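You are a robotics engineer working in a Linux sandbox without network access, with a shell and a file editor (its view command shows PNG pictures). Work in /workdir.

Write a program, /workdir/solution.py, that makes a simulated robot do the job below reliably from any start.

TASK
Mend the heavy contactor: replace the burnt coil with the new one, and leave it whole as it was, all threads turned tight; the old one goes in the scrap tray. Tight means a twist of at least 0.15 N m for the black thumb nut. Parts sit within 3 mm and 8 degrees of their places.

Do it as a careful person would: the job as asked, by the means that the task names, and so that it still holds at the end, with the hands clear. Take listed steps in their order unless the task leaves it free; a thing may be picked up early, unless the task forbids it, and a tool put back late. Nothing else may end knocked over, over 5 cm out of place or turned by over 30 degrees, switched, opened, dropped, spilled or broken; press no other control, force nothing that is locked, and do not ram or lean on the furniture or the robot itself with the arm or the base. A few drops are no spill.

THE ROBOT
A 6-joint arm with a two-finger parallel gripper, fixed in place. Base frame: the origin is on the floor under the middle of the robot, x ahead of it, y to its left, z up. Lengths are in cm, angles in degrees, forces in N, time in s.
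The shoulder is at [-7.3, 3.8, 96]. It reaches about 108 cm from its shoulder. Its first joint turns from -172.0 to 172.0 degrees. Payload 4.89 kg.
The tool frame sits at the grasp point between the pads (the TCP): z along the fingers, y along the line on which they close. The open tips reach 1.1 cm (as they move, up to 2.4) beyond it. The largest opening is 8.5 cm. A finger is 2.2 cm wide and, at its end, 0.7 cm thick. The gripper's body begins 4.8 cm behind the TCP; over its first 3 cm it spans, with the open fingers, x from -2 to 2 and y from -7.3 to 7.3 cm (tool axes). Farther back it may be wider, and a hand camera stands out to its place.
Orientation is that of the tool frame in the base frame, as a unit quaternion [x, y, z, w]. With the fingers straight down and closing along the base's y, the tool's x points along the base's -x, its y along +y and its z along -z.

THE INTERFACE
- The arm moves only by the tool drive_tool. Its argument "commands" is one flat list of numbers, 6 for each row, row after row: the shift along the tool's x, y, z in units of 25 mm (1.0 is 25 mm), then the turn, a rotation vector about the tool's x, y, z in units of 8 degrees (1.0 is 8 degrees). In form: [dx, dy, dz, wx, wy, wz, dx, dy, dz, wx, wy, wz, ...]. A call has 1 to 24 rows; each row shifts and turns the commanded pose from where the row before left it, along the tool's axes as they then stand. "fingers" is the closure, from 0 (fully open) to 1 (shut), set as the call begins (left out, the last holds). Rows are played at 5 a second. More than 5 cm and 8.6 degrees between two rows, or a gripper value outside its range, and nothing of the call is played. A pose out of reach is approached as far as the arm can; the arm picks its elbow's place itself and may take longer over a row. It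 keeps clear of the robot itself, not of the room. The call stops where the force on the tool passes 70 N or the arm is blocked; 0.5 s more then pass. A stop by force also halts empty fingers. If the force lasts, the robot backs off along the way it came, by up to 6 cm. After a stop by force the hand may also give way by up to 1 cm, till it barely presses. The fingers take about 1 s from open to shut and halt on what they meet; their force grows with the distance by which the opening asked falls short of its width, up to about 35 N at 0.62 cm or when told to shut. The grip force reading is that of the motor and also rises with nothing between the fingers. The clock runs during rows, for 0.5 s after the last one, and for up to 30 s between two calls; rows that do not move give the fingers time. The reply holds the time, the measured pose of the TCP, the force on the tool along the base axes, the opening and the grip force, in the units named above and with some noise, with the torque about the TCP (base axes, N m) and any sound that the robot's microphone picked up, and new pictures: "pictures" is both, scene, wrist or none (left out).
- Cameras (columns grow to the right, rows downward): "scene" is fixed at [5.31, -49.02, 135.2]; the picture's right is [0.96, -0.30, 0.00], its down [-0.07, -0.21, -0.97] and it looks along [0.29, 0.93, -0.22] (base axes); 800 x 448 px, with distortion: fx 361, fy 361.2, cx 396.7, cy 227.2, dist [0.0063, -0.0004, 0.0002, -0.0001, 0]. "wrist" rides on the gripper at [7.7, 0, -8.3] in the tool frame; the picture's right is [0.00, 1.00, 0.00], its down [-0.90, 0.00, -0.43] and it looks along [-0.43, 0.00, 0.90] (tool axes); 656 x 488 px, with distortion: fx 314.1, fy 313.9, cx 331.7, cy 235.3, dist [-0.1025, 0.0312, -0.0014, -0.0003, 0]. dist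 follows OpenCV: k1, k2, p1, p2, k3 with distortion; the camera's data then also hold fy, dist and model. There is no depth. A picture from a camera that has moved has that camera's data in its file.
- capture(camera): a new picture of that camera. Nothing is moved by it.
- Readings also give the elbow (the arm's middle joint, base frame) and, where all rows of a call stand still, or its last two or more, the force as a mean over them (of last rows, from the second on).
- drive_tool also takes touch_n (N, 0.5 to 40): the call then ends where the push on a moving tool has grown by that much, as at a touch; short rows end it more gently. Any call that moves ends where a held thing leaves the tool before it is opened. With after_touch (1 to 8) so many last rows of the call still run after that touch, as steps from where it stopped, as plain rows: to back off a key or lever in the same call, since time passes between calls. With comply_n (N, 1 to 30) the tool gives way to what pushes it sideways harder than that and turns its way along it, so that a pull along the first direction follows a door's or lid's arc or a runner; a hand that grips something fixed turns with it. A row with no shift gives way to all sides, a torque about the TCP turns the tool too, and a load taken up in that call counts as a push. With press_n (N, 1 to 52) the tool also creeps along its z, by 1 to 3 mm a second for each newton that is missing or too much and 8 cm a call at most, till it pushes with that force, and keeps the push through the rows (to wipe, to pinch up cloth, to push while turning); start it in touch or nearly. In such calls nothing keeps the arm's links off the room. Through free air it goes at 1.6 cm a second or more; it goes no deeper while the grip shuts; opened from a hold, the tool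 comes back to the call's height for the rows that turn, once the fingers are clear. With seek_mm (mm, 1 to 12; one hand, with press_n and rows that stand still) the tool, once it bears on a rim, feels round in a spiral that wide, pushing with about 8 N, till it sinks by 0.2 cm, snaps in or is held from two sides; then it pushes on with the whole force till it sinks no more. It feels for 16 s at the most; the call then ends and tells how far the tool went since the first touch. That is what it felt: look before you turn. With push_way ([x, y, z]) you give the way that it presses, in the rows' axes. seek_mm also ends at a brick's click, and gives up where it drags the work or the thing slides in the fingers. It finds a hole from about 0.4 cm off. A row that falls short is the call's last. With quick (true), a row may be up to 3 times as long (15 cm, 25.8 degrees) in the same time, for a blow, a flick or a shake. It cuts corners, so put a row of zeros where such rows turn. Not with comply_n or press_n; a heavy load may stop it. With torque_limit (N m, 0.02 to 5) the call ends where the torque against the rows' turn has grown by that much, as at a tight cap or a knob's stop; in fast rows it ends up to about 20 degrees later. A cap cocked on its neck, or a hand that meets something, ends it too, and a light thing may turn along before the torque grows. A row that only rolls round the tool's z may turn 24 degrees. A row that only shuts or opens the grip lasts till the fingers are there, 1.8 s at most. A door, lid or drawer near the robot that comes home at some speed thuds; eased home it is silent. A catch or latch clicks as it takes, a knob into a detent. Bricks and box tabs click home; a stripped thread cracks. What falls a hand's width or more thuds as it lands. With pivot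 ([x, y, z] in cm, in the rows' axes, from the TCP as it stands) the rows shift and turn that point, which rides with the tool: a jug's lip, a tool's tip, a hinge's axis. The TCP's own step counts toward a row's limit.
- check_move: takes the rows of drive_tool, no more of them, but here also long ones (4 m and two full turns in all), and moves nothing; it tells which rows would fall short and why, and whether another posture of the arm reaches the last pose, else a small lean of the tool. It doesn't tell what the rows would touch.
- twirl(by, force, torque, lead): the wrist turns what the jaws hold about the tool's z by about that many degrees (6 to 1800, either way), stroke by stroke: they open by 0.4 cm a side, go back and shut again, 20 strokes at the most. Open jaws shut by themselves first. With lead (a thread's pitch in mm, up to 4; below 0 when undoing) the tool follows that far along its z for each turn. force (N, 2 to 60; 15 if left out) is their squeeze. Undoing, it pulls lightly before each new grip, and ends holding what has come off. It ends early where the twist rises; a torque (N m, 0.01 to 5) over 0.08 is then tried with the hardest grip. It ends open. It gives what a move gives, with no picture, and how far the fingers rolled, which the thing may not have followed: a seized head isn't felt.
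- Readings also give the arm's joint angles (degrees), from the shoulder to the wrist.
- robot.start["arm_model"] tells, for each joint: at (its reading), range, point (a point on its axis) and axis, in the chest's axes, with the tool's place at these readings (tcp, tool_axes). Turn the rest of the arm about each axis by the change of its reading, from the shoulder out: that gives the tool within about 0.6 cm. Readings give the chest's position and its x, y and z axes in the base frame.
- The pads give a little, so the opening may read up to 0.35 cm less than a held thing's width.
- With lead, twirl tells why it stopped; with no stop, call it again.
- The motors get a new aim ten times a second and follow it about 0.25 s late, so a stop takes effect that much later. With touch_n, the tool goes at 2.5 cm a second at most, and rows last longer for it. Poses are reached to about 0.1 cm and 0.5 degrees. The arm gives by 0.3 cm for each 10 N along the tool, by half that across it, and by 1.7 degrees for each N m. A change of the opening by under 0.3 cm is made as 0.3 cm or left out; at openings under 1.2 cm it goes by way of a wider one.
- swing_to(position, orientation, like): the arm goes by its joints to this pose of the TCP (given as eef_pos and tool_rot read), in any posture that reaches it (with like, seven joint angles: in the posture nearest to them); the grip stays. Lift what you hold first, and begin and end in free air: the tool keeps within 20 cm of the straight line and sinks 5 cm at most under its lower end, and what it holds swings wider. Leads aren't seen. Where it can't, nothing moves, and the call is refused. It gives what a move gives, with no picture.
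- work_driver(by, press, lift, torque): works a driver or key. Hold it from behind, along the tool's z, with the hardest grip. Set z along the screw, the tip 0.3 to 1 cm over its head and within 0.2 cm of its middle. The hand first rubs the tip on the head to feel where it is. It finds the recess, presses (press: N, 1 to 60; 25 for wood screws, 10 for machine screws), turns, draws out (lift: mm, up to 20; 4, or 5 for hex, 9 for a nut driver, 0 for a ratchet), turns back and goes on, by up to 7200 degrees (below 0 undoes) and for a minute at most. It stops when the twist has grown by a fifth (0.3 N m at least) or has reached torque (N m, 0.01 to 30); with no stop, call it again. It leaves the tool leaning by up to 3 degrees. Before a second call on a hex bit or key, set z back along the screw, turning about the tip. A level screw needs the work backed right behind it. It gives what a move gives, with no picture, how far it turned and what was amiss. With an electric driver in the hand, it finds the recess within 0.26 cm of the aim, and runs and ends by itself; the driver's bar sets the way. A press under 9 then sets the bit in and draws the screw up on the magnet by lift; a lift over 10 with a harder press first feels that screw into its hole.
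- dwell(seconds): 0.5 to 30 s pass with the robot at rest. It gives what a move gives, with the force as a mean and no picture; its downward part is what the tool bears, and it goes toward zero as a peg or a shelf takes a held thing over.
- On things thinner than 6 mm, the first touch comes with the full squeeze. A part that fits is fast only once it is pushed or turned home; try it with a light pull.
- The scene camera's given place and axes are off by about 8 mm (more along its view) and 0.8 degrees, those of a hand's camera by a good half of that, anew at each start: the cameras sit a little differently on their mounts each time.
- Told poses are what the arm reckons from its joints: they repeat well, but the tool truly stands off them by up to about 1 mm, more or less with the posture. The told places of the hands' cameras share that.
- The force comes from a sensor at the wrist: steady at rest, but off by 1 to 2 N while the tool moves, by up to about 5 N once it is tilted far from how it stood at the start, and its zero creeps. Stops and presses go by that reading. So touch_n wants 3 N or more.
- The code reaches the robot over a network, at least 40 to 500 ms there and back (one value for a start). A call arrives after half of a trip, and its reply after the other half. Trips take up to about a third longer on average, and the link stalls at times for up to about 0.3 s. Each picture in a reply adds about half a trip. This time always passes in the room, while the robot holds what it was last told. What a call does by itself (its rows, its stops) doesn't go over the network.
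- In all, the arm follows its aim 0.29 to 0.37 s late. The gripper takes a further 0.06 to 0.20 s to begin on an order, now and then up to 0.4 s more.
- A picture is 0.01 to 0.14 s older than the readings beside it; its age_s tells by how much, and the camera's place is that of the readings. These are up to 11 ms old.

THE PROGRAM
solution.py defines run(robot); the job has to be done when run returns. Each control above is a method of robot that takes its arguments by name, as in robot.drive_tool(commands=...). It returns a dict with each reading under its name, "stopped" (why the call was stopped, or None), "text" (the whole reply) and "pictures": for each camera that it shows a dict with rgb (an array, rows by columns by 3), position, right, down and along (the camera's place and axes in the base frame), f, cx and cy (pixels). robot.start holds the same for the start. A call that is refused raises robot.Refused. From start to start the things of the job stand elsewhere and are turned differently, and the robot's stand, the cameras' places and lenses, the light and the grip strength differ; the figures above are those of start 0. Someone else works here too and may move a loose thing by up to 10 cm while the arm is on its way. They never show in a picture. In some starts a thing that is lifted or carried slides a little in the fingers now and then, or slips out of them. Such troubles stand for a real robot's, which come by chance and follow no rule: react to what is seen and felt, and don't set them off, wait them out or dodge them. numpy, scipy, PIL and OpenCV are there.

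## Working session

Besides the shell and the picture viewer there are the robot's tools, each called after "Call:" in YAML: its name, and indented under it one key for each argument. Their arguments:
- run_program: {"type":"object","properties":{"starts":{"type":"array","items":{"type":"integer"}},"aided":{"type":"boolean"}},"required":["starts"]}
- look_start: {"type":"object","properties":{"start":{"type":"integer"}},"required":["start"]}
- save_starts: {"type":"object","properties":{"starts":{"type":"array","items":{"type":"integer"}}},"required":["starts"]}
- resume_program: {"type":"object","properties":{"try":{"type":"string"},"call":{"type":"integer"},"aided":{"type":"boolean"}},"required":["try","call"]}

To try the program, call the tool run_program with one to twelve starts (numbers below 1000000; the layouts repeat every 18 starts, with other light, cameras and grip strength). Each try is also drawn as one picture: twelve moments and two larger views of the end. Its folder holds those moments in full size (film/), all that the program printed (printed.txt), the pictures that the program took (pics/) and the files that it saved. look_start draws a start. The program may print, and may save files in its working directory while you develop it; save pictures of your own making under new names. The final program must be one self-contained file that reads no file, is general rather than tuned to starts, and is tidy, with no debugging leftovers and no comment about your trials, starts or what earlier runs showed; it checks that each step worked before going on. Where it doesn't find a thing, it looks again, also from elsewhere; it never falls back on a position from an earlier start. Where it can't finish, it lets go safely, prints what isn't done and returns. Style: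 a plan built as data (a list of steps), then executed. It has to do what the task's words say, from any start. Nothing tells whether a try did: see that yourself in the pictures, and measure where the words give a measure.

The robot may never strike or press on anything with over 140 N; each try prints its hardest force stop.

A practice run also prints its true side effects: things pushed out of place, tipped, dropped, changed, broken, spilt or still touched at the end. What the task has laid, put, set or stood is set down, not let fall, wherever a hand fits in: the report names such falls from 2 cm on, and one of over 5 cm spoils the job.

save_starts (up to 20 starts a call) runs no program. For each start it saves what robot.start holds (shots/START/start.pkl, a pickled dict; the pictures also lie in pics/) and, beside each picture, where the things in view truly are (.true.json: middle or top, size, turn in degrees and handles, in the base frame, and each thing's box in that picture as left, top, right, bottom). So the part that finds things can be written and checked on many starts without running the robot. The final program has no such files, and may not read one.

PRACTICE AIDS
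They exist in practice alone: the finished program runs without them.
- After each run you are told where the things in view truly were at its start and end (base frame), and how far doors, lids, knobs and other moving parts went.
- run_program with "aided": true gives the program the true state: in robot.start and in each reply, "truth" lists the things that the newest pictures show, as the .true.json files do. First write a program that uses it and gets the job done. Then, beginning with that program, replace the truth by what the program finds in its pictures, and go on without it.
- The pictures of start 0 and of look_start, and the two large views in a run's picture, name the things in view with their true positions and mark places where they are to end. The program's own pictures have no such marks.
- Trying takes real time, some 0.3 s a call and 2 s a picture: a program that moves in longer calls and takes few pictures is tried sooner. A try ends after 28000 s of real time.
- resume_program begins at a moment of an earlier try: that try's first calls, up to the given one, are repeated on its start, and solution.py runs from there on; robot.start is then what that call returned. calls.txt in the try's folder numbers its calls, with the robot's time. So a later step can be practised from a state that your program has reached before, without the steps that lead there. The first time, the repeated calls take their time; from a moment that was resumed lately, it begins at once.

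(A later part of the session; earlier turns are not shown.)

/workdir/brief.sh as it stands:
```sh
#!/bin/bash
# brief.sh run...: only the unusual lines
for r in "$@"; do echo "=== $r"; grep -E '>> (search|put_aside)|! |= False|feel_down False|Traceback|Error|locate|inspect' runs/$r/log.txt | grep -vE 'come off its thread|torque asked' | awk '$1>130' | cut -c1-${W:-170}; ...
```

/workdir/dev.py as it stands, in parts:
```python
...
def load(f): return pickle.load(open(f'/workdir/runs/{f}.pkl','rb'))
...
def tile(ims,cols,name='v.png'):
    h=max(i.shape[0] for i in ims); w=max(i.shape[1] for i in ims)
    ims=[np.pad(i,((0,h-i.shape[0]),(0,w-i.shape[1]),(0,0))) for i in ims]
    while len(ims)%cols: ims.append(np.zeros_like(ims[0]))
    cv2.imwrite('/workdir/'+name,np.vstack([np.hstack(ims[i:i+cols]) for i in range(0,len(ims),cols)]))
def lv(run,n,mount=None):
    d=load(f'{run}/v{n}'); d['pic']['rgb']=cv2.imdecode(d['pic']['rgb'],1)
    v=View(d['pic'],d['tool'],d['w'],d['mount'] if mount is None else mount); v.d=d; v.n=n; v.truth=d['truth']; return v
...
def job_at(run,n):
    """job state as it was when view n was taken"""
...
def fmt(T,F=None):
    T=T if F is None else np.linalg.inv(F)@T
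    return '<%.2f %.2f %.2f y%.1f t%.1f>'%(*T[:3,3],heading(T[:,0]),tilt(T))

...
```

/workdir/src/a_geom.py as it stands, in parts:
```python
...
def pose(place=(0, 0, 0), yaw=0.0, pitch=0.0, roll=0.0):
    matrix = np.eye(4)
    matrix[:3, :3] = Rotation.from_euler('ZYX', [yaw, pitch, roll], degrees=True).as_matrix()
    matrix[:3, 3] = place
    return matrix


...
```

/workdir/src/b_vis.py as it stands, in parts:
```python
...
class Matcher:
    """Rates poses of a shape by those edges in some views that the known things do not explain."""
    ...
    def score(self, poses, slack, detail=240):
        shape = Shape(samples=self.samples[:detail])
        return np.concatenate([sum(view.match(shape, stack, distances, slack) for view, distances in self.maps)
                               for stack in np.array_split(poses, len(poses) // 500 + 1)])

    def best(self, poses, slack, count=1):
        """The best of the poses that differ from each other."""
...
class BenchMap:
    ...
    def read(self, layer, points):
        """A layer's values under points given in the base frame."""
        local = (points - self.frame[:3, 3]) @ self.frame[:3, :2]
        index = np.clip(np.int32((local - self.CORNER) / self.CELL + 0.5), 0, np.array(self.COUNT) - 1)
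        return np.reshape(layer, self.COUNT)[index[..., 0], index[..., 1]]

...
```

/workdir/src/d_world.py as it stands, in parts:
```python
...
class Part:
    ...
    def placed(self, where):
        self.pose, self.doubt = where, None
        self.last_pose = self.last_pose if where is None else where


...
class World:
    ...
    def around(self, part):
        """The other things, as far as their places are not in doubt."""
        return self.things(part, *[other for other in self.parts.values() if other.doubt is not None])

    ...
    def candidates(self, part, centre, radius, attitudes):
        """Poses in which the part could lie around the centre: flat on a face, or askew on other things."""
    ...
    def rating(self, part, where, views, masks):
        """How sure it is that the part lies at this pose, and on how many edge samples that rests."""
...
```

```bash
cd /workdir; cat runs/015_start302/log.txt | cut -c1-170; cat runs/015_start302/calls.txt | tail -8 | cut -c1-200; echo; awk '/>> scrap/{f=1} f' runs/015_start305/log.txt | cut -c1-190 | head -120
```

```text
    0.0 >> find contactor
   12.1 >> measure contactor
   49.1    feel_height [ 0.   0.  10.8] = 1.42 
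   50.3 END frame [60.12 51.65 72.62] -44.9 mount [ 0.29 -0.99  0.45  0.52  0.53 -0.45]
9 28.7 s drive_tool
10 32.7 s drive_tool
11 36.7 s drive_tool
12 40.6 s drive_tool
13 45.5 s drive_tool
14 47.8 s drive_tool
15 49.1 s drive_tool
16 50.3 s drive_tool

  615.0 >> scrap burnt coil
  615.0    shift burnt coil <0.00 0.00 1.80 y0 t0> tray call 87
  615.0    choose_grasp burnt coil tray = Grasp(<0.00 0.00 4.35 y0 t180> w4.6 o6.2 -> <18.03 -6.47 0.40 y-0 t0> tray) 
  619.8    fit_level burnt coil <0.00 0.00 1.80 y0 t0> v34 = [<-0.03 0.02 1.80 y0 t0> 0.95] 
  623.8    fit_level burnt coil <-0.03 0.02 1.80 y0 t0> v35 = [<-0.03 0.01 1.80 y0 t0> 0.86] 
  625.5    pick burnt coil = True 
  629.5    carry <18.03 -6.47 0.40 y-0 t0> = True 
  632.2      feel_down True short 0.51 slide 0.00 xy [-0.03  0.04] F [0.1, 0.1, -1.9] w 4.61
  632.2    set_down <18.03 -6.47 0.40 y-0 t0> tray = True 
  635.3    fit_level burnt coil <18.00 -6.49 0.40 y-0 t0> v36 = [<18.03 -6.52 0.40 y-0 t0> 0.95] 
  635.3 >> fit new coil
  635.3    shift new coil <19.81 11.19 0.00 y141 t0> seat call 95
  635.3    choose_grasp new coil seat = Grasp(<19.81 11.19 2.55 y-39 t180> w4.6 o6.2 -> <0.00 0.00 1.80 y180 t0> seat) 
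  640.1    fit_level new coil <19.81 11.19 0.00 y141 t0> v37 = [<19.81 11.16 0.00 y141 t0> 0.91] 
  644.2    fit_level new coil <19.81 11.16 0.00 y141 t0> v38 = [<19.84 11.19 0.00 y141 t0> 0.79] 
  646.0    pick new coil = True 
  650.0    carry <0.00 0.00 1.80 y180 t0> = True 
  654.5      feel_down True short 0.05 slide 0.00 xy [ 0.03 -0.01] F [0.0, 0.4, -2.0] w 4.61
  654.5    set_down <0.00 0.00 1.80 y180 t0> seat = True 
  657.4    fit_level new coil <-0.00 0.03 1.80 y180 t0> v39 = [<-0.07 0.02 1.80 y-180 t0> 0.91] 
  657.4 >> fit right spring
  657.4    shift right spring <-10.02 -8.98 0.00 y0 t0> seat call 103
  657.4    choose_grasp right spring seat = Grasp(<-10.02 -8.98 2.68 y-0 t180> w1.5 o3.1 -> <2.00 0.00 4.60 y0 t0> seat) 
  662.4    fit_level right spring <-10.02 -8.98 0.00 y0 t0> v40 = [<-10.01 -8.98 0.00 y0 t0> 0.82] 
  666.2    fit_level right spring <-10.01 -8.98 0.00 y0 t0> v41 = [<-10.02 -8.99 0.00 y0 t0> 0.85] 
  667.9    pick right spring = True 
  671.1    carry <2.00 0.00 4.60 y0 t0> = True 
  675.1      feel_down True short -0.02 slide 0.00 xy [-0.01 -0.03] F [0.0, 0.3, 0.6] w 1.48
  675.1    set_down <2.00 0.00 4.60 y0 t0> seat = True 
  678.2    fit_level right spring <2.03 -0.01 4.60 y0 t0> v42 = [<2.02 -0.04 4.60 y0 t0> 0.88] 
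  678.2 >> fit left spring
  678.2    shift left spring <-12.02 -4.02 0.00 y0 t0> seat call 111
  678.2    choose_grasp left spring seat = Grasp(<-12.02 -4.02 2.68 y-0 t180> w1.5 o3.1 -> <-2.00 -0.00 4.60 y0 t0> seat) 
  681.6    fit_level left spring <-12.02 -4.02 0.00 y0 t0> v43 = [<-11.99 -4.02 0.00 y0 t0> 0.95] 
  685.4    fit_level left spring <-11.99 -4.02 0.00 y0 t0> v44 = [<-11.98 -3.99 0.00 y0 t0> 0.87] 
  687.1    pick left spring = True 
  690.0    carry <-2.00 -0.00 4.60 y0 t0> = True 
  694.1      feel_down True short -0.04 slide 0.00 xy [ 0.02 -0.04] F [-0.2, 0.1, 0.5] w 1.48
  694.1    set_down <-2.00 -0.00 4.60 y0 t0> seat = True 
  697.0    fit_level left spring <-1.95 0.02 4.60 y0 t0> v45 = [<-1.96 0.01 4.60 y0 t0> 0.85] 
  697.0 >> fit magnet carrier
  697.0    shift magnet carrier <15.00 3.05 0.00 y0 t0> seat call 118
  697.0    choose_grasp magnet carrier seat = Grasp(<15.00 3.05 2.64 y0 t180> w4.0 o5.6 -> <0.00 0.00 5.40 y0 t0> seat) 
  700.3    fit_level magnet carrier <15.00 3.05 0.00 y0 t0> v46 = [<16.28 1.71 0.00 y-2 t0> 0.08] 
  700.3    pick magnet carrier = False 
  700.3 >> search magnet carrier
  711.8    locate magnet carrier [v47 v48] = [[<23.74 1.41 0.00 y178 t0> 0.94] [<23.74 1.41 0.00 y-2 t0> 0.94]] (6.6s)
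  728.2    locate magnet carrier [v49 v50] = [[<23.74 1.42 0.00 y-2 t0> 0.95] [<23.74 1.42 0.00 y178 t0> 0.95]] (3.8s)
  728.2    inspect magnet carrier = True (4.1s)
  728.2    search magnet carrier = True (11.0s)
  728.2    shift magnet carrier <23.74 1.42 0.00 y-2 t0> seat call 126
  728.2    choose_grasp magnet carrier seat = Grasp(<23.74 1.42 2.64 y-2 t180> w4.0 o5.6 -> <0.00 0.00 5.40 y0 t0> seat) 
  735.0    fit_level magnet carrier <23.74 1.42 0.00 y-2 t0> v51 = [<23.75 1.41 0.00 y-2 t0> 0.94] 
  739.6    pick magnet carrier = False 
  739.6 >> search magnet carrier
  748.6    locate magnet carrier [v52 v53] = [[<23.74 1.40 0.00 y-2 t0> 0.86] [<23.74 1.40 0.00 y178 t0> 0.86]] (7.1s)
  765.0    locate magnet carrier [v54 v55] = [[<23.73 1.40 0.00 y-2 t0> 0.85] [<23.73 1.40 0.00 y178 t0> 0.85]] (4.3s)
  765.0    inspect magnet carrier = True (4.6s)
  765.0    search magnet carrier = True (11.9s)
  765.0    shift magnet carrier <23.73 1.40 0.00 y-2 t0> seat call 135
  765.0    choose_grasp magnet carrier seat = Grasp(<23.73 1.40 2.64 y178 t180> w4.0 o5.6 -> <0.00 0.00 5.40 y0 t0> seat) 
  778.5    fit_level magnet carrier <23.73 1.40 0.00 y-2 t0> v56 = [<23.77 1.42 0.00 y-2 t0> 0.95] 
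  783.1    pick magnet carrier = False 
  783.1 >> search magnet carrier
  795.1    locate magnet carrier [v57 v58] = [[<23.75 1.38 0.00 y178 t0> 0.88] [<23.75 1.38 0.00 y-2 t0> 0.88]] (7.7s)
  812.1    locate magnet carrier [v59 v60] = [[<23.74 1.39 0.00 y-2 t0> 0.90] [<23.74 1.39 0.00 y-2 t0> 0.90]] (4.7s)
  812.1    inspect magnet carrier = True (5.0s)
  812.1    search magnet carrier = True (12.9s)
  812.1    shift magnet carrier <23.74 1.39 0.00 y-2 t0> seat call 146
  812.1    choose_grasp magnet carrier seat = Grasp(<23.74 1.39 2.64 y178 t180> w4.0 o5.6 -> <0.00 0.00 5.40 y0 t0> seat) 
  820.8    fit_level magnet carrier <23.74 1.39 0.00 y-2 t0> v61 = [<23.72 1.40 0.00 y-2 t0> 0.95] 
  825.2    pick magnet carrier = False 
  825.2 >> search magnet carrier
  837.3    locate magnet carrier [v62 v63] = [[<23.76 1.40 0.00 y-2 t0> 0.87] [<23.76 1.40 0.00 y-2 t0> 0.86]] (7.5s)
  854.0    locate magnet carrier [v64 v65] = [[<23.76 1.40 0.00 y-2 t0> 0.89] [<23.76 1.40 0.00 y-2 t0> 0.89]] (4.5s)
  854.0    inspect magnet carrier = True (4.8s)
  854.0    search magnet carrier = True (12.5s)
  854.0    shift magnet carrier <23.76 1.40 0.00 y-2 t0> seat call 156
  854.0    choose_grasp magnet carrier seat = Grasp(<23.76 1.40 2.64 y-2 t180> w4.0 o5.6 -> <0.00 0.00 5.40 y0 t0> seat) 
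  864.6    fit_level magnet carrier <23.76 1.40 0.00 y-2 t0> v66 = [<23.73 1.42 0.00 y-2 t0> 0.95] 
  869.1    pick magnet carrier = False 
  869.1 >> search magnet carrier
  878.1    locate magnet carrier [v67 v68] = [[<23.75 1.39 0.00 y-2 t0> 0.87] [<23.75 1.39 0.00 y178 t0> 0.87]] (7.6s)
  895.1    locate magnet carrier [v69 v70] = [[<23.77 1.39 0.00 y-2 t0> 0.86] [<23.77 1.39 0.00 y-2 t0> 0.86]] (4.9s)
  895.1    inspect magnet carrier = True (5.2s)
  895.1    search magnet carrier = True (13.0s)
  895.1    shift magnet carrier <23.77 1.39 0.00 y-2 t0> seat call 165
  895.1    choose_grasp magnet carrier seat = Grasp(<24.27 1.37 2.77 y-2 t156> w4.0 o5.6 -> <23.00 4.00 0.00 y0 t0> bench) 
  904.7    fit_level magnet carrier <23.77 1.39 0.00 y-2 t0> v71 = [<23.79 1.39 0.00 y-2 t0> 0.83] 
  909.4    pick magnet carrier = False 
  909.4 >> search magnet carrier
  920.9    locate magnet carrier [v72 v73] = [[<23.74 1.38 0.00 y-2 t0> 0.91] [<23.74 1.38 0.00 y-2 t0> 0.91]] (7.0s)
  937.3    locate magnet carrier [v74 v75] = [[<23.75 1.42 0.00 y-2 t0> 0.93] [<23.75 1.42 0.00 y-2 t0> 0.93]] (5.3s)
  937.3    inspect magnet carrier = True (5.5s)
  937.3    search magnet carrier = True (12.8s)
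  937.3    shift magnet carrier <23.75 1.42 0.00 y-2 t0> seat call 175
  937.3    choose_grasp magnet carrier seat = Grasp(<24.26 1.40 2.77 y178 t156> w4.0 o5.6 -> <23.00 4.00 0.00 y0 t0> bench) 
  951.5    fit_level magnet carrier <23.75 1.42 0.00 y-2 t0> v76 = [<23.78 1.43 0.00 y-2 t0> 0.99] 
  956.1    pick magnet carrier = False 
  956.1 >> search magnet carrier
  967.5    locate magnet carrier [v77 v78] = [[<23.73 1.40 0.00 y-2 t0> 0.91] [<23.73 1.40 0.00 y178 t0> 0.91]] (8.1s)
  984.9    locate magnet carrier [v79 v80] = [[<23.74 1.40 0.00 y-2 t0> 0.95] [<23.74 1.40 0.00 y-2 t0> 0.95]] (4.8s)
  984.9    inspect magnet carrier = True (5.1s)
  984.9    search magnet carrier = True (13.5s)
  984.9    shift magnet carrier <23.74 1.40 0.00 y-2 t0> seat call 186
  984.9    choose_grasp magnet carrier seat = Grasp(<23.74 1.40 2.64 y178 t180> w4.0 o5.6 -> <0.00 0.00 5.40 y0 t0> seat) 
  993.0    fit_level magnet carrier <23.74 1.40 0.00 y-2 t0> v81 = [<23.71 1.42 0.00 y-2 t0> 0.94] 
  997.5    pick magnet carrier = False 
  997.5 >> search magnet carrier
 1009.4    locate magnet carrier [v82 v83] = [[<23.74 1.37 0.00 y-2 t0> 0.86] [<23.74 1.37 0.00 y-2 t0> 0.86]] (7.7s)
 1026.4    locate magnet carrier [v84 v85] = [[<23.75 1.41 0.00 y-2 t0> 0.90] [<23.75 1.41 0.00 y-2 t0> 0.90]] (4.5s)
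 1026.4    inspect magnet carrier = True (4.8s)
 1026.4    search magnet carrier = True (12.8s)
 1026.4    shift magnet carrier <23.75 1.41 0.00 y-2 t0> seat call 196
 1026.4    choose_grasp magnet carrier seat = Grasp(<23.75 1.41 2.64 y-2 t180> w4.0 o5.6 -> <0.00 0.00 5.40 y0 t0> seat) 
 1037.3    fit_level magnet carrier <23.75 1.41 0.00 y-2 t0> v86 = [<23.75 1.43 0.00 y-2 t0> 0.95] 
 1041.8    pick magnet carrier = False 
 1041.8 >> search magnet carrier
 1050.8    locate magnet carrier [v87 v88] = [[<23.75 1.38 0.00 y-2 t0> 0.86] [<23.75 1.38 0.00 y-2 t0> 0.86]] (6.5s)
 1066.7    locate magnet carrier [v89 v90] = [[<23.75 1.40 0.00 y178 t0> 0.86] [<23.75 1.40 0.00 y-2 t0> 0.86]] (5.1s)
```

```bash
cd /workdir && W=150 ./brief.sh 015_start30{0,1,3,4,6,7,8,9} 015_start31{0,1}; grep -h 'feel_height \[0.*= \|feel_height \[ 0' runs/015_*/log.txt
```

```text
=== 015_start300
=== 015_start301
  592.5    ! call 74 stopped in row 12: the held thing left the tool <-12.08 3.99 6.75 y0 t180> w 0.61
  592.5    carry <-12.00 4.00 0.00 y0 t0> = False 
  592.5 >> put_aside
  595.7 >> search left spring
  605.4    locate left spring [v30 v31] = [[<-12.57 2.10 0.67 y139 t90> 0.92] [<-12.65 2.14 0.63 y134 t83> 0.80]] (4.8s)
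  619.8    locate left spring [v32 v33] = [[<-11.06 3.58 0.69 y133 t90> 0.76] [<-12.67 2.09 0.68 y133 t90> 0.75]] (2.2s)
  619.8    inspect left spring = True (2.5s)
  767.0    ! call 133 stopped in row 6: the held thing left the tool <15.65 10.30 6.74 y-0 t180> w 3.09
  767.0    carry <-0.00 0.00 5.40 y0 t0> = False 
  767.0 >> put_aside
  770.2 >> search magnet carrier
  779.8    locate magnet carrier [v54 v55] = [[<19.54 13.53 1.98 y176 t90> 0.65] [<13.60 23.10 1.98 y177 t90> 0.57]] (7.0s)
  796.6    locate magnet carrier [v56 v57] = [[<19.49 13.50 1.98 y176 t90> 0.64] [<19.49 13.49 1.98 y176 t90> 0.64]] (3.2s)
  796.6    inspect magnet carrier = True (3.5s)
  862.8    ! call 161 stopped in row 6: the held thing left the tool <14.01 12.84 6.72 y-1 t180> w 3.13
  862.8    carry <-0.00 0.00 5.40 y0 t0> = False 
  862.8 >> put_aside
  866.1 >> search magnet carrier
  875.6    locate magnet carrier [v66 v67] = [[<13.59 23.06 1.98 y176 t90> 0.51] [<16.65 25.49 3.60 y177 t180> 0.50]] (7.0s)
  892.1    locate magnet carrier [v68 v69] = [[<14.17 25.35 1.98 y177 t90> 0.55] [<13.59 23.08 1.98 y178 t90> 0.48]] (3.2s)
  905.8    locate magnet carrier [v70 v71] = [[<14.37 25.09 3.57 y177 t160> 0.43]] (3.0s)
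  917.1    locate magnet carrier [v72 v73] = [[<18.06 25.97 2.80 y-179 t180> 0.47] [<18.03 25.40 3.60 y177 t180> 0.46]] (3.2s)
  917.1    inspect magnet carrier = False (10.3s)
  935.0    locate magnet carrier [v74 v75 v76] = [[<17.57 14.56 0.00 y161 t0> 0.81] [<17.61 14.63 -0.06 y162 t1> 0.73]] (17.1s)
  970.9    locate magnet carrier [v77 v78] = [[<17.60 14.62 0.00 y161 t0> 0.98] [<17.60 14.62 0.00 y161 t0> 0.98]] (3.9s)
  970.9    inspect magnet carrier = True (4.3s)
=== 015_start303
  533.6    ! call 61 stopped in row 7: the held thing left the tool <0.02 -2.71 15.60 y180 t180> w 4.68
  533.6    carry <0.00 -11.00 0.00 y0 t0> = False 
  533.6 >> put_aside
  536.7 >> search terminal head
  545.9    locate terminal head [v25 v26] = [[<0.02 -0.02 7.00 y179 t0> 1.17] [<0.02 -0.02 7.00 y-1 t0> 1.17]] (7.2s)
  562.3    locate terminal head [v27 v28] = [[<0.03 -0.01 7.00 y-1 t0> 1.14] [<0.03 -0.01 7.00 y-0 t0> 1.14]] (4.7s)
  562.3    inspect terminal head = True (5.0s)
  678.5    pick new coil = False 
  678.5 >> search new coil
  687.9    locate new coil [v45 v46] = [[<26.58 6.38 0.00 y131 t0> 0.91] [<26.57 6.38 0.00 y131 t0> 0.91]] (5.8s)
  701.4    locate new coil [v47 v48] = [[<26.55 6.36 0.00 y-49 t0> 0.99] [<26.55 6.36 0.00 y131 t0> 0.99]] (2.7s)
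  701.4    inspect new coil = True (2.9s)
=== 015_start304
  646.5    pick right spring = False 
  646.5 >> search right spring
  657.9    locate right spring [v42 v43] = [[<-18.15 0.50 0.00 y26 t0> 0.87] [<-18.15 0.50 0.00 y50 t0> 0.87]] (4.3s)
  671.6    locate right spring [v44 v45] = [[<-18.16 0.54 0.00 y143 t0> 0.98] [<-18.16 0.54 0.00 y37 t0> 0.98]] (2.0s)
  671.6    inspect right spring = True (2.2s)
=== 015_start306
=== 015_start307
  647.8    ! call 89 stopped in row 6: the held thing left the tool <0.07 0.01 11.01 y-180 t180> w 3.72
  647.8    carry <17.99 -6.48 0.40 y0 t0> = False 
  647.8 >> put_aside
  651.8 >> search burnt coil
  662.9    locate burnt coil [v34 v35] = [[<0.05 0.03 1.80 y-0 t0> 1.11] [<0.09 0.03 1.88 y-0 t1> 1.07]] (5.8s)
  677.2    locate burnt coil [v36 v37] = [[<0.01 0.03 1.80 y-0 t0> 1.03] [<0.01 0.03 1.80 y-0 t0> 1.03]] (3.3s)
  677.2    inspect burnt coil = True (3.5s)
  811.1    ! call 138 stopped in row 5: the held thing left the tool <-12.09 -8.92 6.68 y-180 t180> w 3.12
  811.1    carry <0.00 0.00 5.40 y0 t0> = False 
  811.1 >> put_aside
  815.0 >> search magnet carrier
  826.0    locate magnet carrier [v55 v56] = [[<-14.24 -8.91 0.00 y-178 t0> 0.94] [<-14.24 -8.91 0.00 y-178 t0> 0.93]] (8.0s)
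  844.8    locate magnet carrier [v57 v58] = [[<-14.21 -8.88 0.00 y-178 t0> 0.95] [<-14.21 -8.88 0.00 y2 t0> 0.95]] (4.6s)
  844.8    inspect magnet carrier = True (4.9s)
=== 015_start308
  663.5    pick new coil = False 
  663.5 >> search new coil
  674.0    locate new coil [v37 v38] = [[<11.51 13.88 0.00 y101 t0> 0.97] [<11.51 13.88 0.00 y101 t0> 0.97]] (7.0s)
  691.5    locate new coil [v39 v40] = [[<11.55 13.86 0.00 y101 t0> 0.98] [<11.55 13.86 0.00 y-79 t0> 0.98]] (3.8s)
  691.5    inspect new coil = True (4.1s)
=== 015_start309
  538.7    ! call 60 stopped in row 5: the held thing left the tool <-0.02 -0.07 15.81 y-0 t180> w 4.71
  538.7    carry <-0.00 -11.00 0.00 y-0 t0> = False 
  538.7 >> put_aside
  541.6 >> search terminal head
  550.6    locate terminal head [v25 v26] = [[<0.08 -0.02 7.00 y-180 t0> 1.15] [<0.08 -0.02 7.00 y0 t0> 1.15]] (7.4s)
  566.9    locate terminal head [v27 v28] = [[<0.08 0.01 7.00 y-180 t0> 1.14] [<0.08 0.01 7.00 y-180 t0> 1.14]] (4.1s)
  566.9    inspect terminal head = True (4.4s)
  662.0    ! call 104 stopped in row 5: the held thing left the tool <-0.03 -0.03 11.12 y0 t180> w 3.69
  662.0    carry <18.00 -6.48 0.40 y0 t0> = False 
  662.0 >> put_aside
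  664.9 >> search burnt coil
  674.3    locate burnt coil [v43 v44] = [[<-0.01 0.04 1.80 y-0 t0> 1.13] [<-0.05 0.06 1.88 y0 t1> 1.06]] (5.9s)
  690.3    locate burnt coil [v45 v46] = [[<0.00 0.07 1.80 y-0 t0> 1.04] [<0.00 0.07 1.80 y-0 t0> 1.04]] (3.5s)
  690.3    inspect burnt coil = True (3.8s)
=== 015_start310
  720.7    pick magnet carrier = False 
  720.7 >> search magnet carrier
  733.3    locate magnet carrier [v48 v49] = [[<22.87 5.13 0.00 y-180 t0> 0.96] [<22.87 5.13 0.00 y-180 t0> 0.96]] (6.6s)
  748.4    locate magnet carrier [v50 v51] = [[<22.89 5.14 0.00 y180 t0> 0.97] [<22.89 5.14 0.00 y180 t0> 0.97]] (3.4s)
  748.4    inspect magnet carrier = True (3.7s)
=== 015_start311
   63.9    feel_height [ 0.   0.  10.8] = 0.36 
   49.3    feel_height [ 0.   0.  10.8] = 0.55 
   49.1    feel_height [ 0.   0.  10.8] = 1.42 
   45.6    feel_height [ 0.   0.  10.8] = -0.49 
   45.5    feel_height [ 0.   0.  10.8] = -0.21 
   58.3    feel_height [ 0.   0.  10.8] = -0.15 
   48.0    feel_height [ 0.   0.  10.8] = 0.40 
   36.5    feel_height [ 0.   0.  10.8] = 1.14 
   48.9    feel_height [ 0.   0.  10.8] = -0.00 
   44.0    feel_height [ 0.   0.  10.8] = -0.76 
   50.8    feel_height [ 0.   0.  10.8] = -0.85 
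   52.3    feel_height [ 0.   0.  10.8] = -1.19 
```

```bash
cd /workdir && python3 - <<'E'
from dev import *
ims=[]
for r,n in (('015_start305',51),('015_start305',54),('015_start301',66),('015_start301',67)):
    v=lv(r,n); im=np.asarray(v.lens['rgb'])[:,:,::-1]; im=(255*(im/255.)**0.8).astype(np.uint8).copy(); cv2.putText(im,f'{r} {n}',(5,20),0,0.7,(0,255,255),2); ims.append(im)
tile(ims,2)
E
tail -22 runs/015_start305/log.txt | cut -c1-170; awk '$1>590 && $1<1000' runs/015_start301/log.txt | grep -E 'choose|shift' | cut -c1-170
```

```text
 1135.4    set_down <23.00 4.00 0.00 y0 t0> bench = True 
 1138.5    fit_level magnet carrier <23.03 3.97 0.00 y0 t0> v98 = [<23.04 3.95 0.00 y0 t0> 0.88] 
 1138.5 >> search scrap tray
 1151.4    locate scrap tray [v99 v100] = [[<16.94 -6.93 0.00 y-174 t0> 0.93] [<16.94 -6.93 0.00 y-174 t0> 0.93]] (3.4s)
 1164.1    locate scrap tray [v101 v102] = [[<16.93 -6.92 0.00 y-174 t0> 0.98] [<16.93 -6.92 0.00 y-174 t0> 0.97]] (2.9s)
 1164.1    inspect scrap tray = True (3.2s)
 1164.1    search scrap tray = True (6.8s)
 1164.1 >> search burnt coil
 1176.4    locate burnt coil [v103 v104] = [[<17.03 -6.93 0.40 y6 t0> 1.08] [<17.03 -6.93 0.40 y-174 t0> 1.08]] (6.7s)
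 1192.4    locate burnt coil [v105 v106] = [[<17.03 -6.91 0.40 y6 t0> 1.05] [<17.03 -6.91 0.40 y-174 t0> 1.05]] (4.0s)
 1192.4    inspect burnt coil = True (4.3s)
 1192.4    search burnt coil = True (11.3s)
 1192.4    shift magnet carrier <23.04 3.95 0.00 y0 t0> seat call 236
 1192.4    choose_grasp magnet carrier seat = Grasp(<23.04 3.95 2.64 y-180 t180> w4.0 o5.6 -> <0.00 0.00 5.40 y0 t0> seat) 
 1200.0    fit_level magnet carrier <23.04 3.95 0.00 y0 t0> v107 = [<22.98 3.96 0.00 y0 t0> 0.95] 
 1204.0    fit_level magnet carrier <22.98 3.96 0.00 y0 t0> v108 = [<23.00 3.99 0.00 y0 t0> 0.86] 
 1206.1    pick magnet carrier = True 
 1210.1    carry <0.00 0.00 5.40 y0 t0> = True 
 1215.4      feel_down True short 0.01 slide 0.00 xy [0.03 0.04] F [-0.2, -0.2, 0.1] w 3.97
 1215.4    set_down <0.00 0.00 5.40 y0 t0> seat = True 
 1218.3    fit_level magnet carrier <-0.04 0.03 5.40 y0 t0> v109 = [<-0.02 0.01 5.40 y-0 t0> 0.76] 
 1219.8 END frame [69.01 13.96 74.01] -90.04 mount [ 0.24  0.05  0.12 -0.1   0.38  0.35]
  619.8    shift left spring <-11.06 3.58 0.69 y-47 t90> bench call 82
  619.8    choose_grasp left spring bench = Grasp(<-13.11 1.67 2.22 y43 t116> w1.5 o3.1 -> <-14.00 4.00 0.00 y0 t0> bench) (1.0s)
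  646.5    shift right spring <2.00 0.00 4.60 y0 t0> bench call 90
  646.5    choose_grasp right spring bench = Grasp(<2.00 0.00 7.28 y-0 t180> w1.5 o3.1 -> <9.00 -10.00 0.00 y0 t0> bench) 
  668.8    shift burnt coil <-0.00 0.00 1.80 y0 t0> tray call 98
  668.8    choose_grasp burnt coil tray = Grasp(<-0.00 0.00 4.35 y0 t180> w4.6 o6.2 -> <15.91 -2.40 0.40 y-0 t0> tray) 
  690.8    shift new coil <9.56 12.66 0.00 y77 t0> seat call 106
  690.8    choose_grasp new coil seat = Grasp(<9.56 12.66 2.55 y77 t180> w4.6 o6.2 -> <-0.00 0.00 1.80 y0 t0> seat) 
  715.0    shift right spring <9.00 -10.00 0.00 y0 t0> seat call 114
  715.0    choose_grasp right spring seat = Grasp(<9.00 -10.00 2.68 y-0 t180> w1.5 o3.1 -> <2.00 0.00 4.60 y0 t0> seat) 
  735.9    shift left spring <-14.02 4.00 0.00 y0 t0> seat call 122
  735.9    choose_grasp left spring seat = Grasp(<-14.02 4.00 2.68 y-0 t180> w1.5 o3.1 -> <-2.00 0.00 4.60 y0 t0> seat) 
  755.7    shift magnet carrier <18.98 11.05 0.00 y0 t0> seat call 129
  755.7    choose_grasp magnet carrier seat = Grasp(<18.98 11.05 2.64 y0 t180> w4.0 o5.6 -> <-0.00 0.00 5.40 y0 t0> seat) 
  796.6    shift magnet carrier <19.49 13.50 1.98 y-4 t90> seat call 141
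  796.6    choose_grasp magnet carrier seat = Grasp(<18.47 14.97 2.74 y-4 t124> w2.8 o4.4 -> <17.60 13.00 3.97 y0 t90> bench) (1.6s)
  824.0    shift magnet carrier <17.48 13.11 3.97 y1 t90> seat call 148
  824.0    choose_grasp magnet carrier seat = Grasp(<20.04 13.13 4.81 y1 t132> w4.0 o5.6 -> <17.00 14.00 0.00 y0 t0> bench) 
  849.1    shift magnet carrier <16.87 14.00 0.00 y-0 t0> seat call 156
  849.1    choose_grasp magnet carrier seat = Grasp(<16.87 14.00 2.64 y-0 t180> w4.0 o5.6 -> <-0.00 0.00 5.40 y0 t0> seat) 
  970.9    shift magnet carrier <17.60 14.62 0.00 y-19 t0> seat call 180
  970.9    choose_grasp magnet carrier seat = Grasp(<17.60 14.62 2.64 y-19 t180> w4.0 o5.6 -> <-0.00 0.00 5.40 y0 t0> seat) 
  998.2    shift terminal head <-0.03 -11.02 0.00 y-0 t0> seat call 188
  998.2    choose_grasp terminal head seat = Grasp(<-0.03 -11.02 2.22 y-0 t180> w5.6 o7.2 -> <-0.00 0.00 7.00 y0 t0> seat) 
```

View /workdir/v.png

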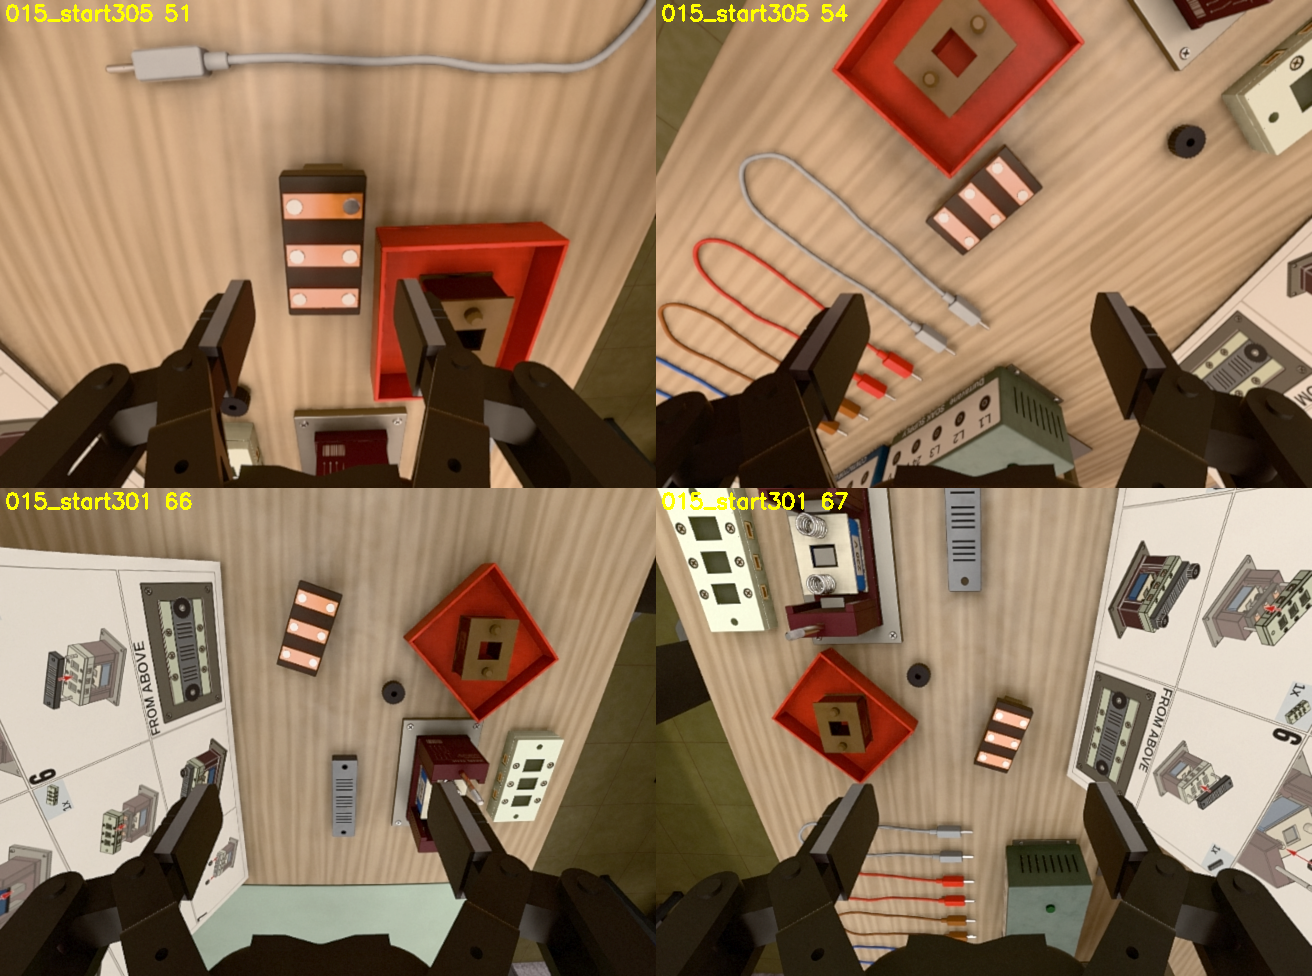

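```bash
cd /workdir && cat > t28.py <<'E'
from tl import *
r='015_start301'
j=job_at(r,67); w=j.world; p=w.parts['magnet carrier']; p.placed(None); V=[lv(r,n,j.arm.mount) for n in (66,67)]
true=w.frame@pose((17.6,14.62,0),-19)
m=Matcher(p.shape,V,w.around(p))
print('rating',w.rating(p,true,V,m.masks), [m.score(true[None],s) for s in (.65,.5,.3,.14)])
C=w.candidates(p,p.last_pose[:3,3],14,p.attitudes); print(len(C))
d=np.abs(C-true).max((1,2)); i=d.argmin(); print(fmt(C[i],w.frame),m.score(C[i][None],.5),m.score(C[i][None],.65,60))
s=m.score(C,.65,60); print('rank',(s>s[i]).sum())
S=m.best(C,.5,24); print(*[fmt(T,w.frame)+'%.2f'%m.score(T[None],.5)[0] for T in S],sep='\n')
print(w.bench.read(w.bench.backdrop,np.array([T[:3,3] for T in S])))
E
python3 t28.py
```

```text
rating (np.float64(0.8434006453231873), 739) [array([1.1515078]), array([1.16843926]), array([1.18042874]), array([1.00230679])]
181440
<16.91 14.70 0.78 y-52.5 t55.0> [0.20564401] [0.30779111]
rank 12126
<15.00 26.00 2.80 y180.0 t180.0>1.04
<17.00 26.00 2.80 y180.0 t180.0>0.99
<19.00 25.00 2.80 y165.0 t180.0>0.94
<18.00 23.60 1.98 y180.0 t90.0>0.93
<15.70 22.89 0.78 y165.0 t55.0>0.91
<14.00 25.00 2.80 y172.5 t180.0>0.90
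<14.00 22.60 1.98 y180.0 t90.0>0.88
<14.00 26.00 0.00 y-172.5 t0.0>0.87
<18.00 22.85 0.78 y180.0 t55.0>0.87
<13.00 26.00 2.80 y180.0 t180.0>0.86
<17.00 26.00 0.00 y165.0 t0.0>0.84
<13.70 22.89 0.78 y165.0 t55.0>0.84
<19.00 25.00 0.00 y165.0 t0.0>0.83
<15.82 22.61 1.98 y172.5 t90.0>0.82
<16.85 21.86 0.78 y172.5 t55.0>0.82
<15.00 23.60 1.98 y180.0 t90.0>0.81
<14.85 21.86 0.78 y172.5 t55.0>0.81
<17.00 26.40 3.97 y90.0 t90.0>0.81
<18.82 22.61 1.98 y172.5 t90.0>0.79
<15.30 23.89 0.78 y-165.0 t55.0>0.78
<16.00 26.00 0.00 y-165.0 t0.0>0.78
<18.00 24.00 2.80 y180.0 t180.0>0.78
<15.00 25.00 0.00 y180.0 t0.0>0.78
<19.82 23.61 3.97 y71.5 t90.0>0.78
[0. 0. 0. 0. 0. 0. 0. 0. 0. 0. 0. 0. 0. 0. 0. 0. 0. 0. 0. 0. 0. 0. 0. 0.]
```

```bash
cd /workdir && cat > t29.py <<'E'
from dev import *
ims=[]
for r in sys.argv[1:]:
    rim,back,wood=pickle.load(open(f'runs/{r}/bench.pkl','rb'))
    im=np.zeros(rim.shape+(3,),np.uint8); im[...,1]=np.where(rim>0,100+np.clip(rim*10,0,100),0); im[...,2]=np.where(back>0,80+back*6,0)
    im=cv2.resize(np.ascontiguousarray(im.transpose(1,0,2)[::-1]),None,fx=2,fy=2,interpolation=cv2.INTER_NEAREST); cv2.putText(im,r+str(np.round(wood-wood[1],2)),(5,220),0,0.45,(255,255,255),1); ims.append(np.pad(im,((2,2),(2,2),(0,0)),constant_values=255))
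tile(ims,4)
E
python3 t29.py 015_start30{0,1,3,4,5,6,7,8,9} 015_start31{0,1} 013_start211
```

```text
(no output)
```

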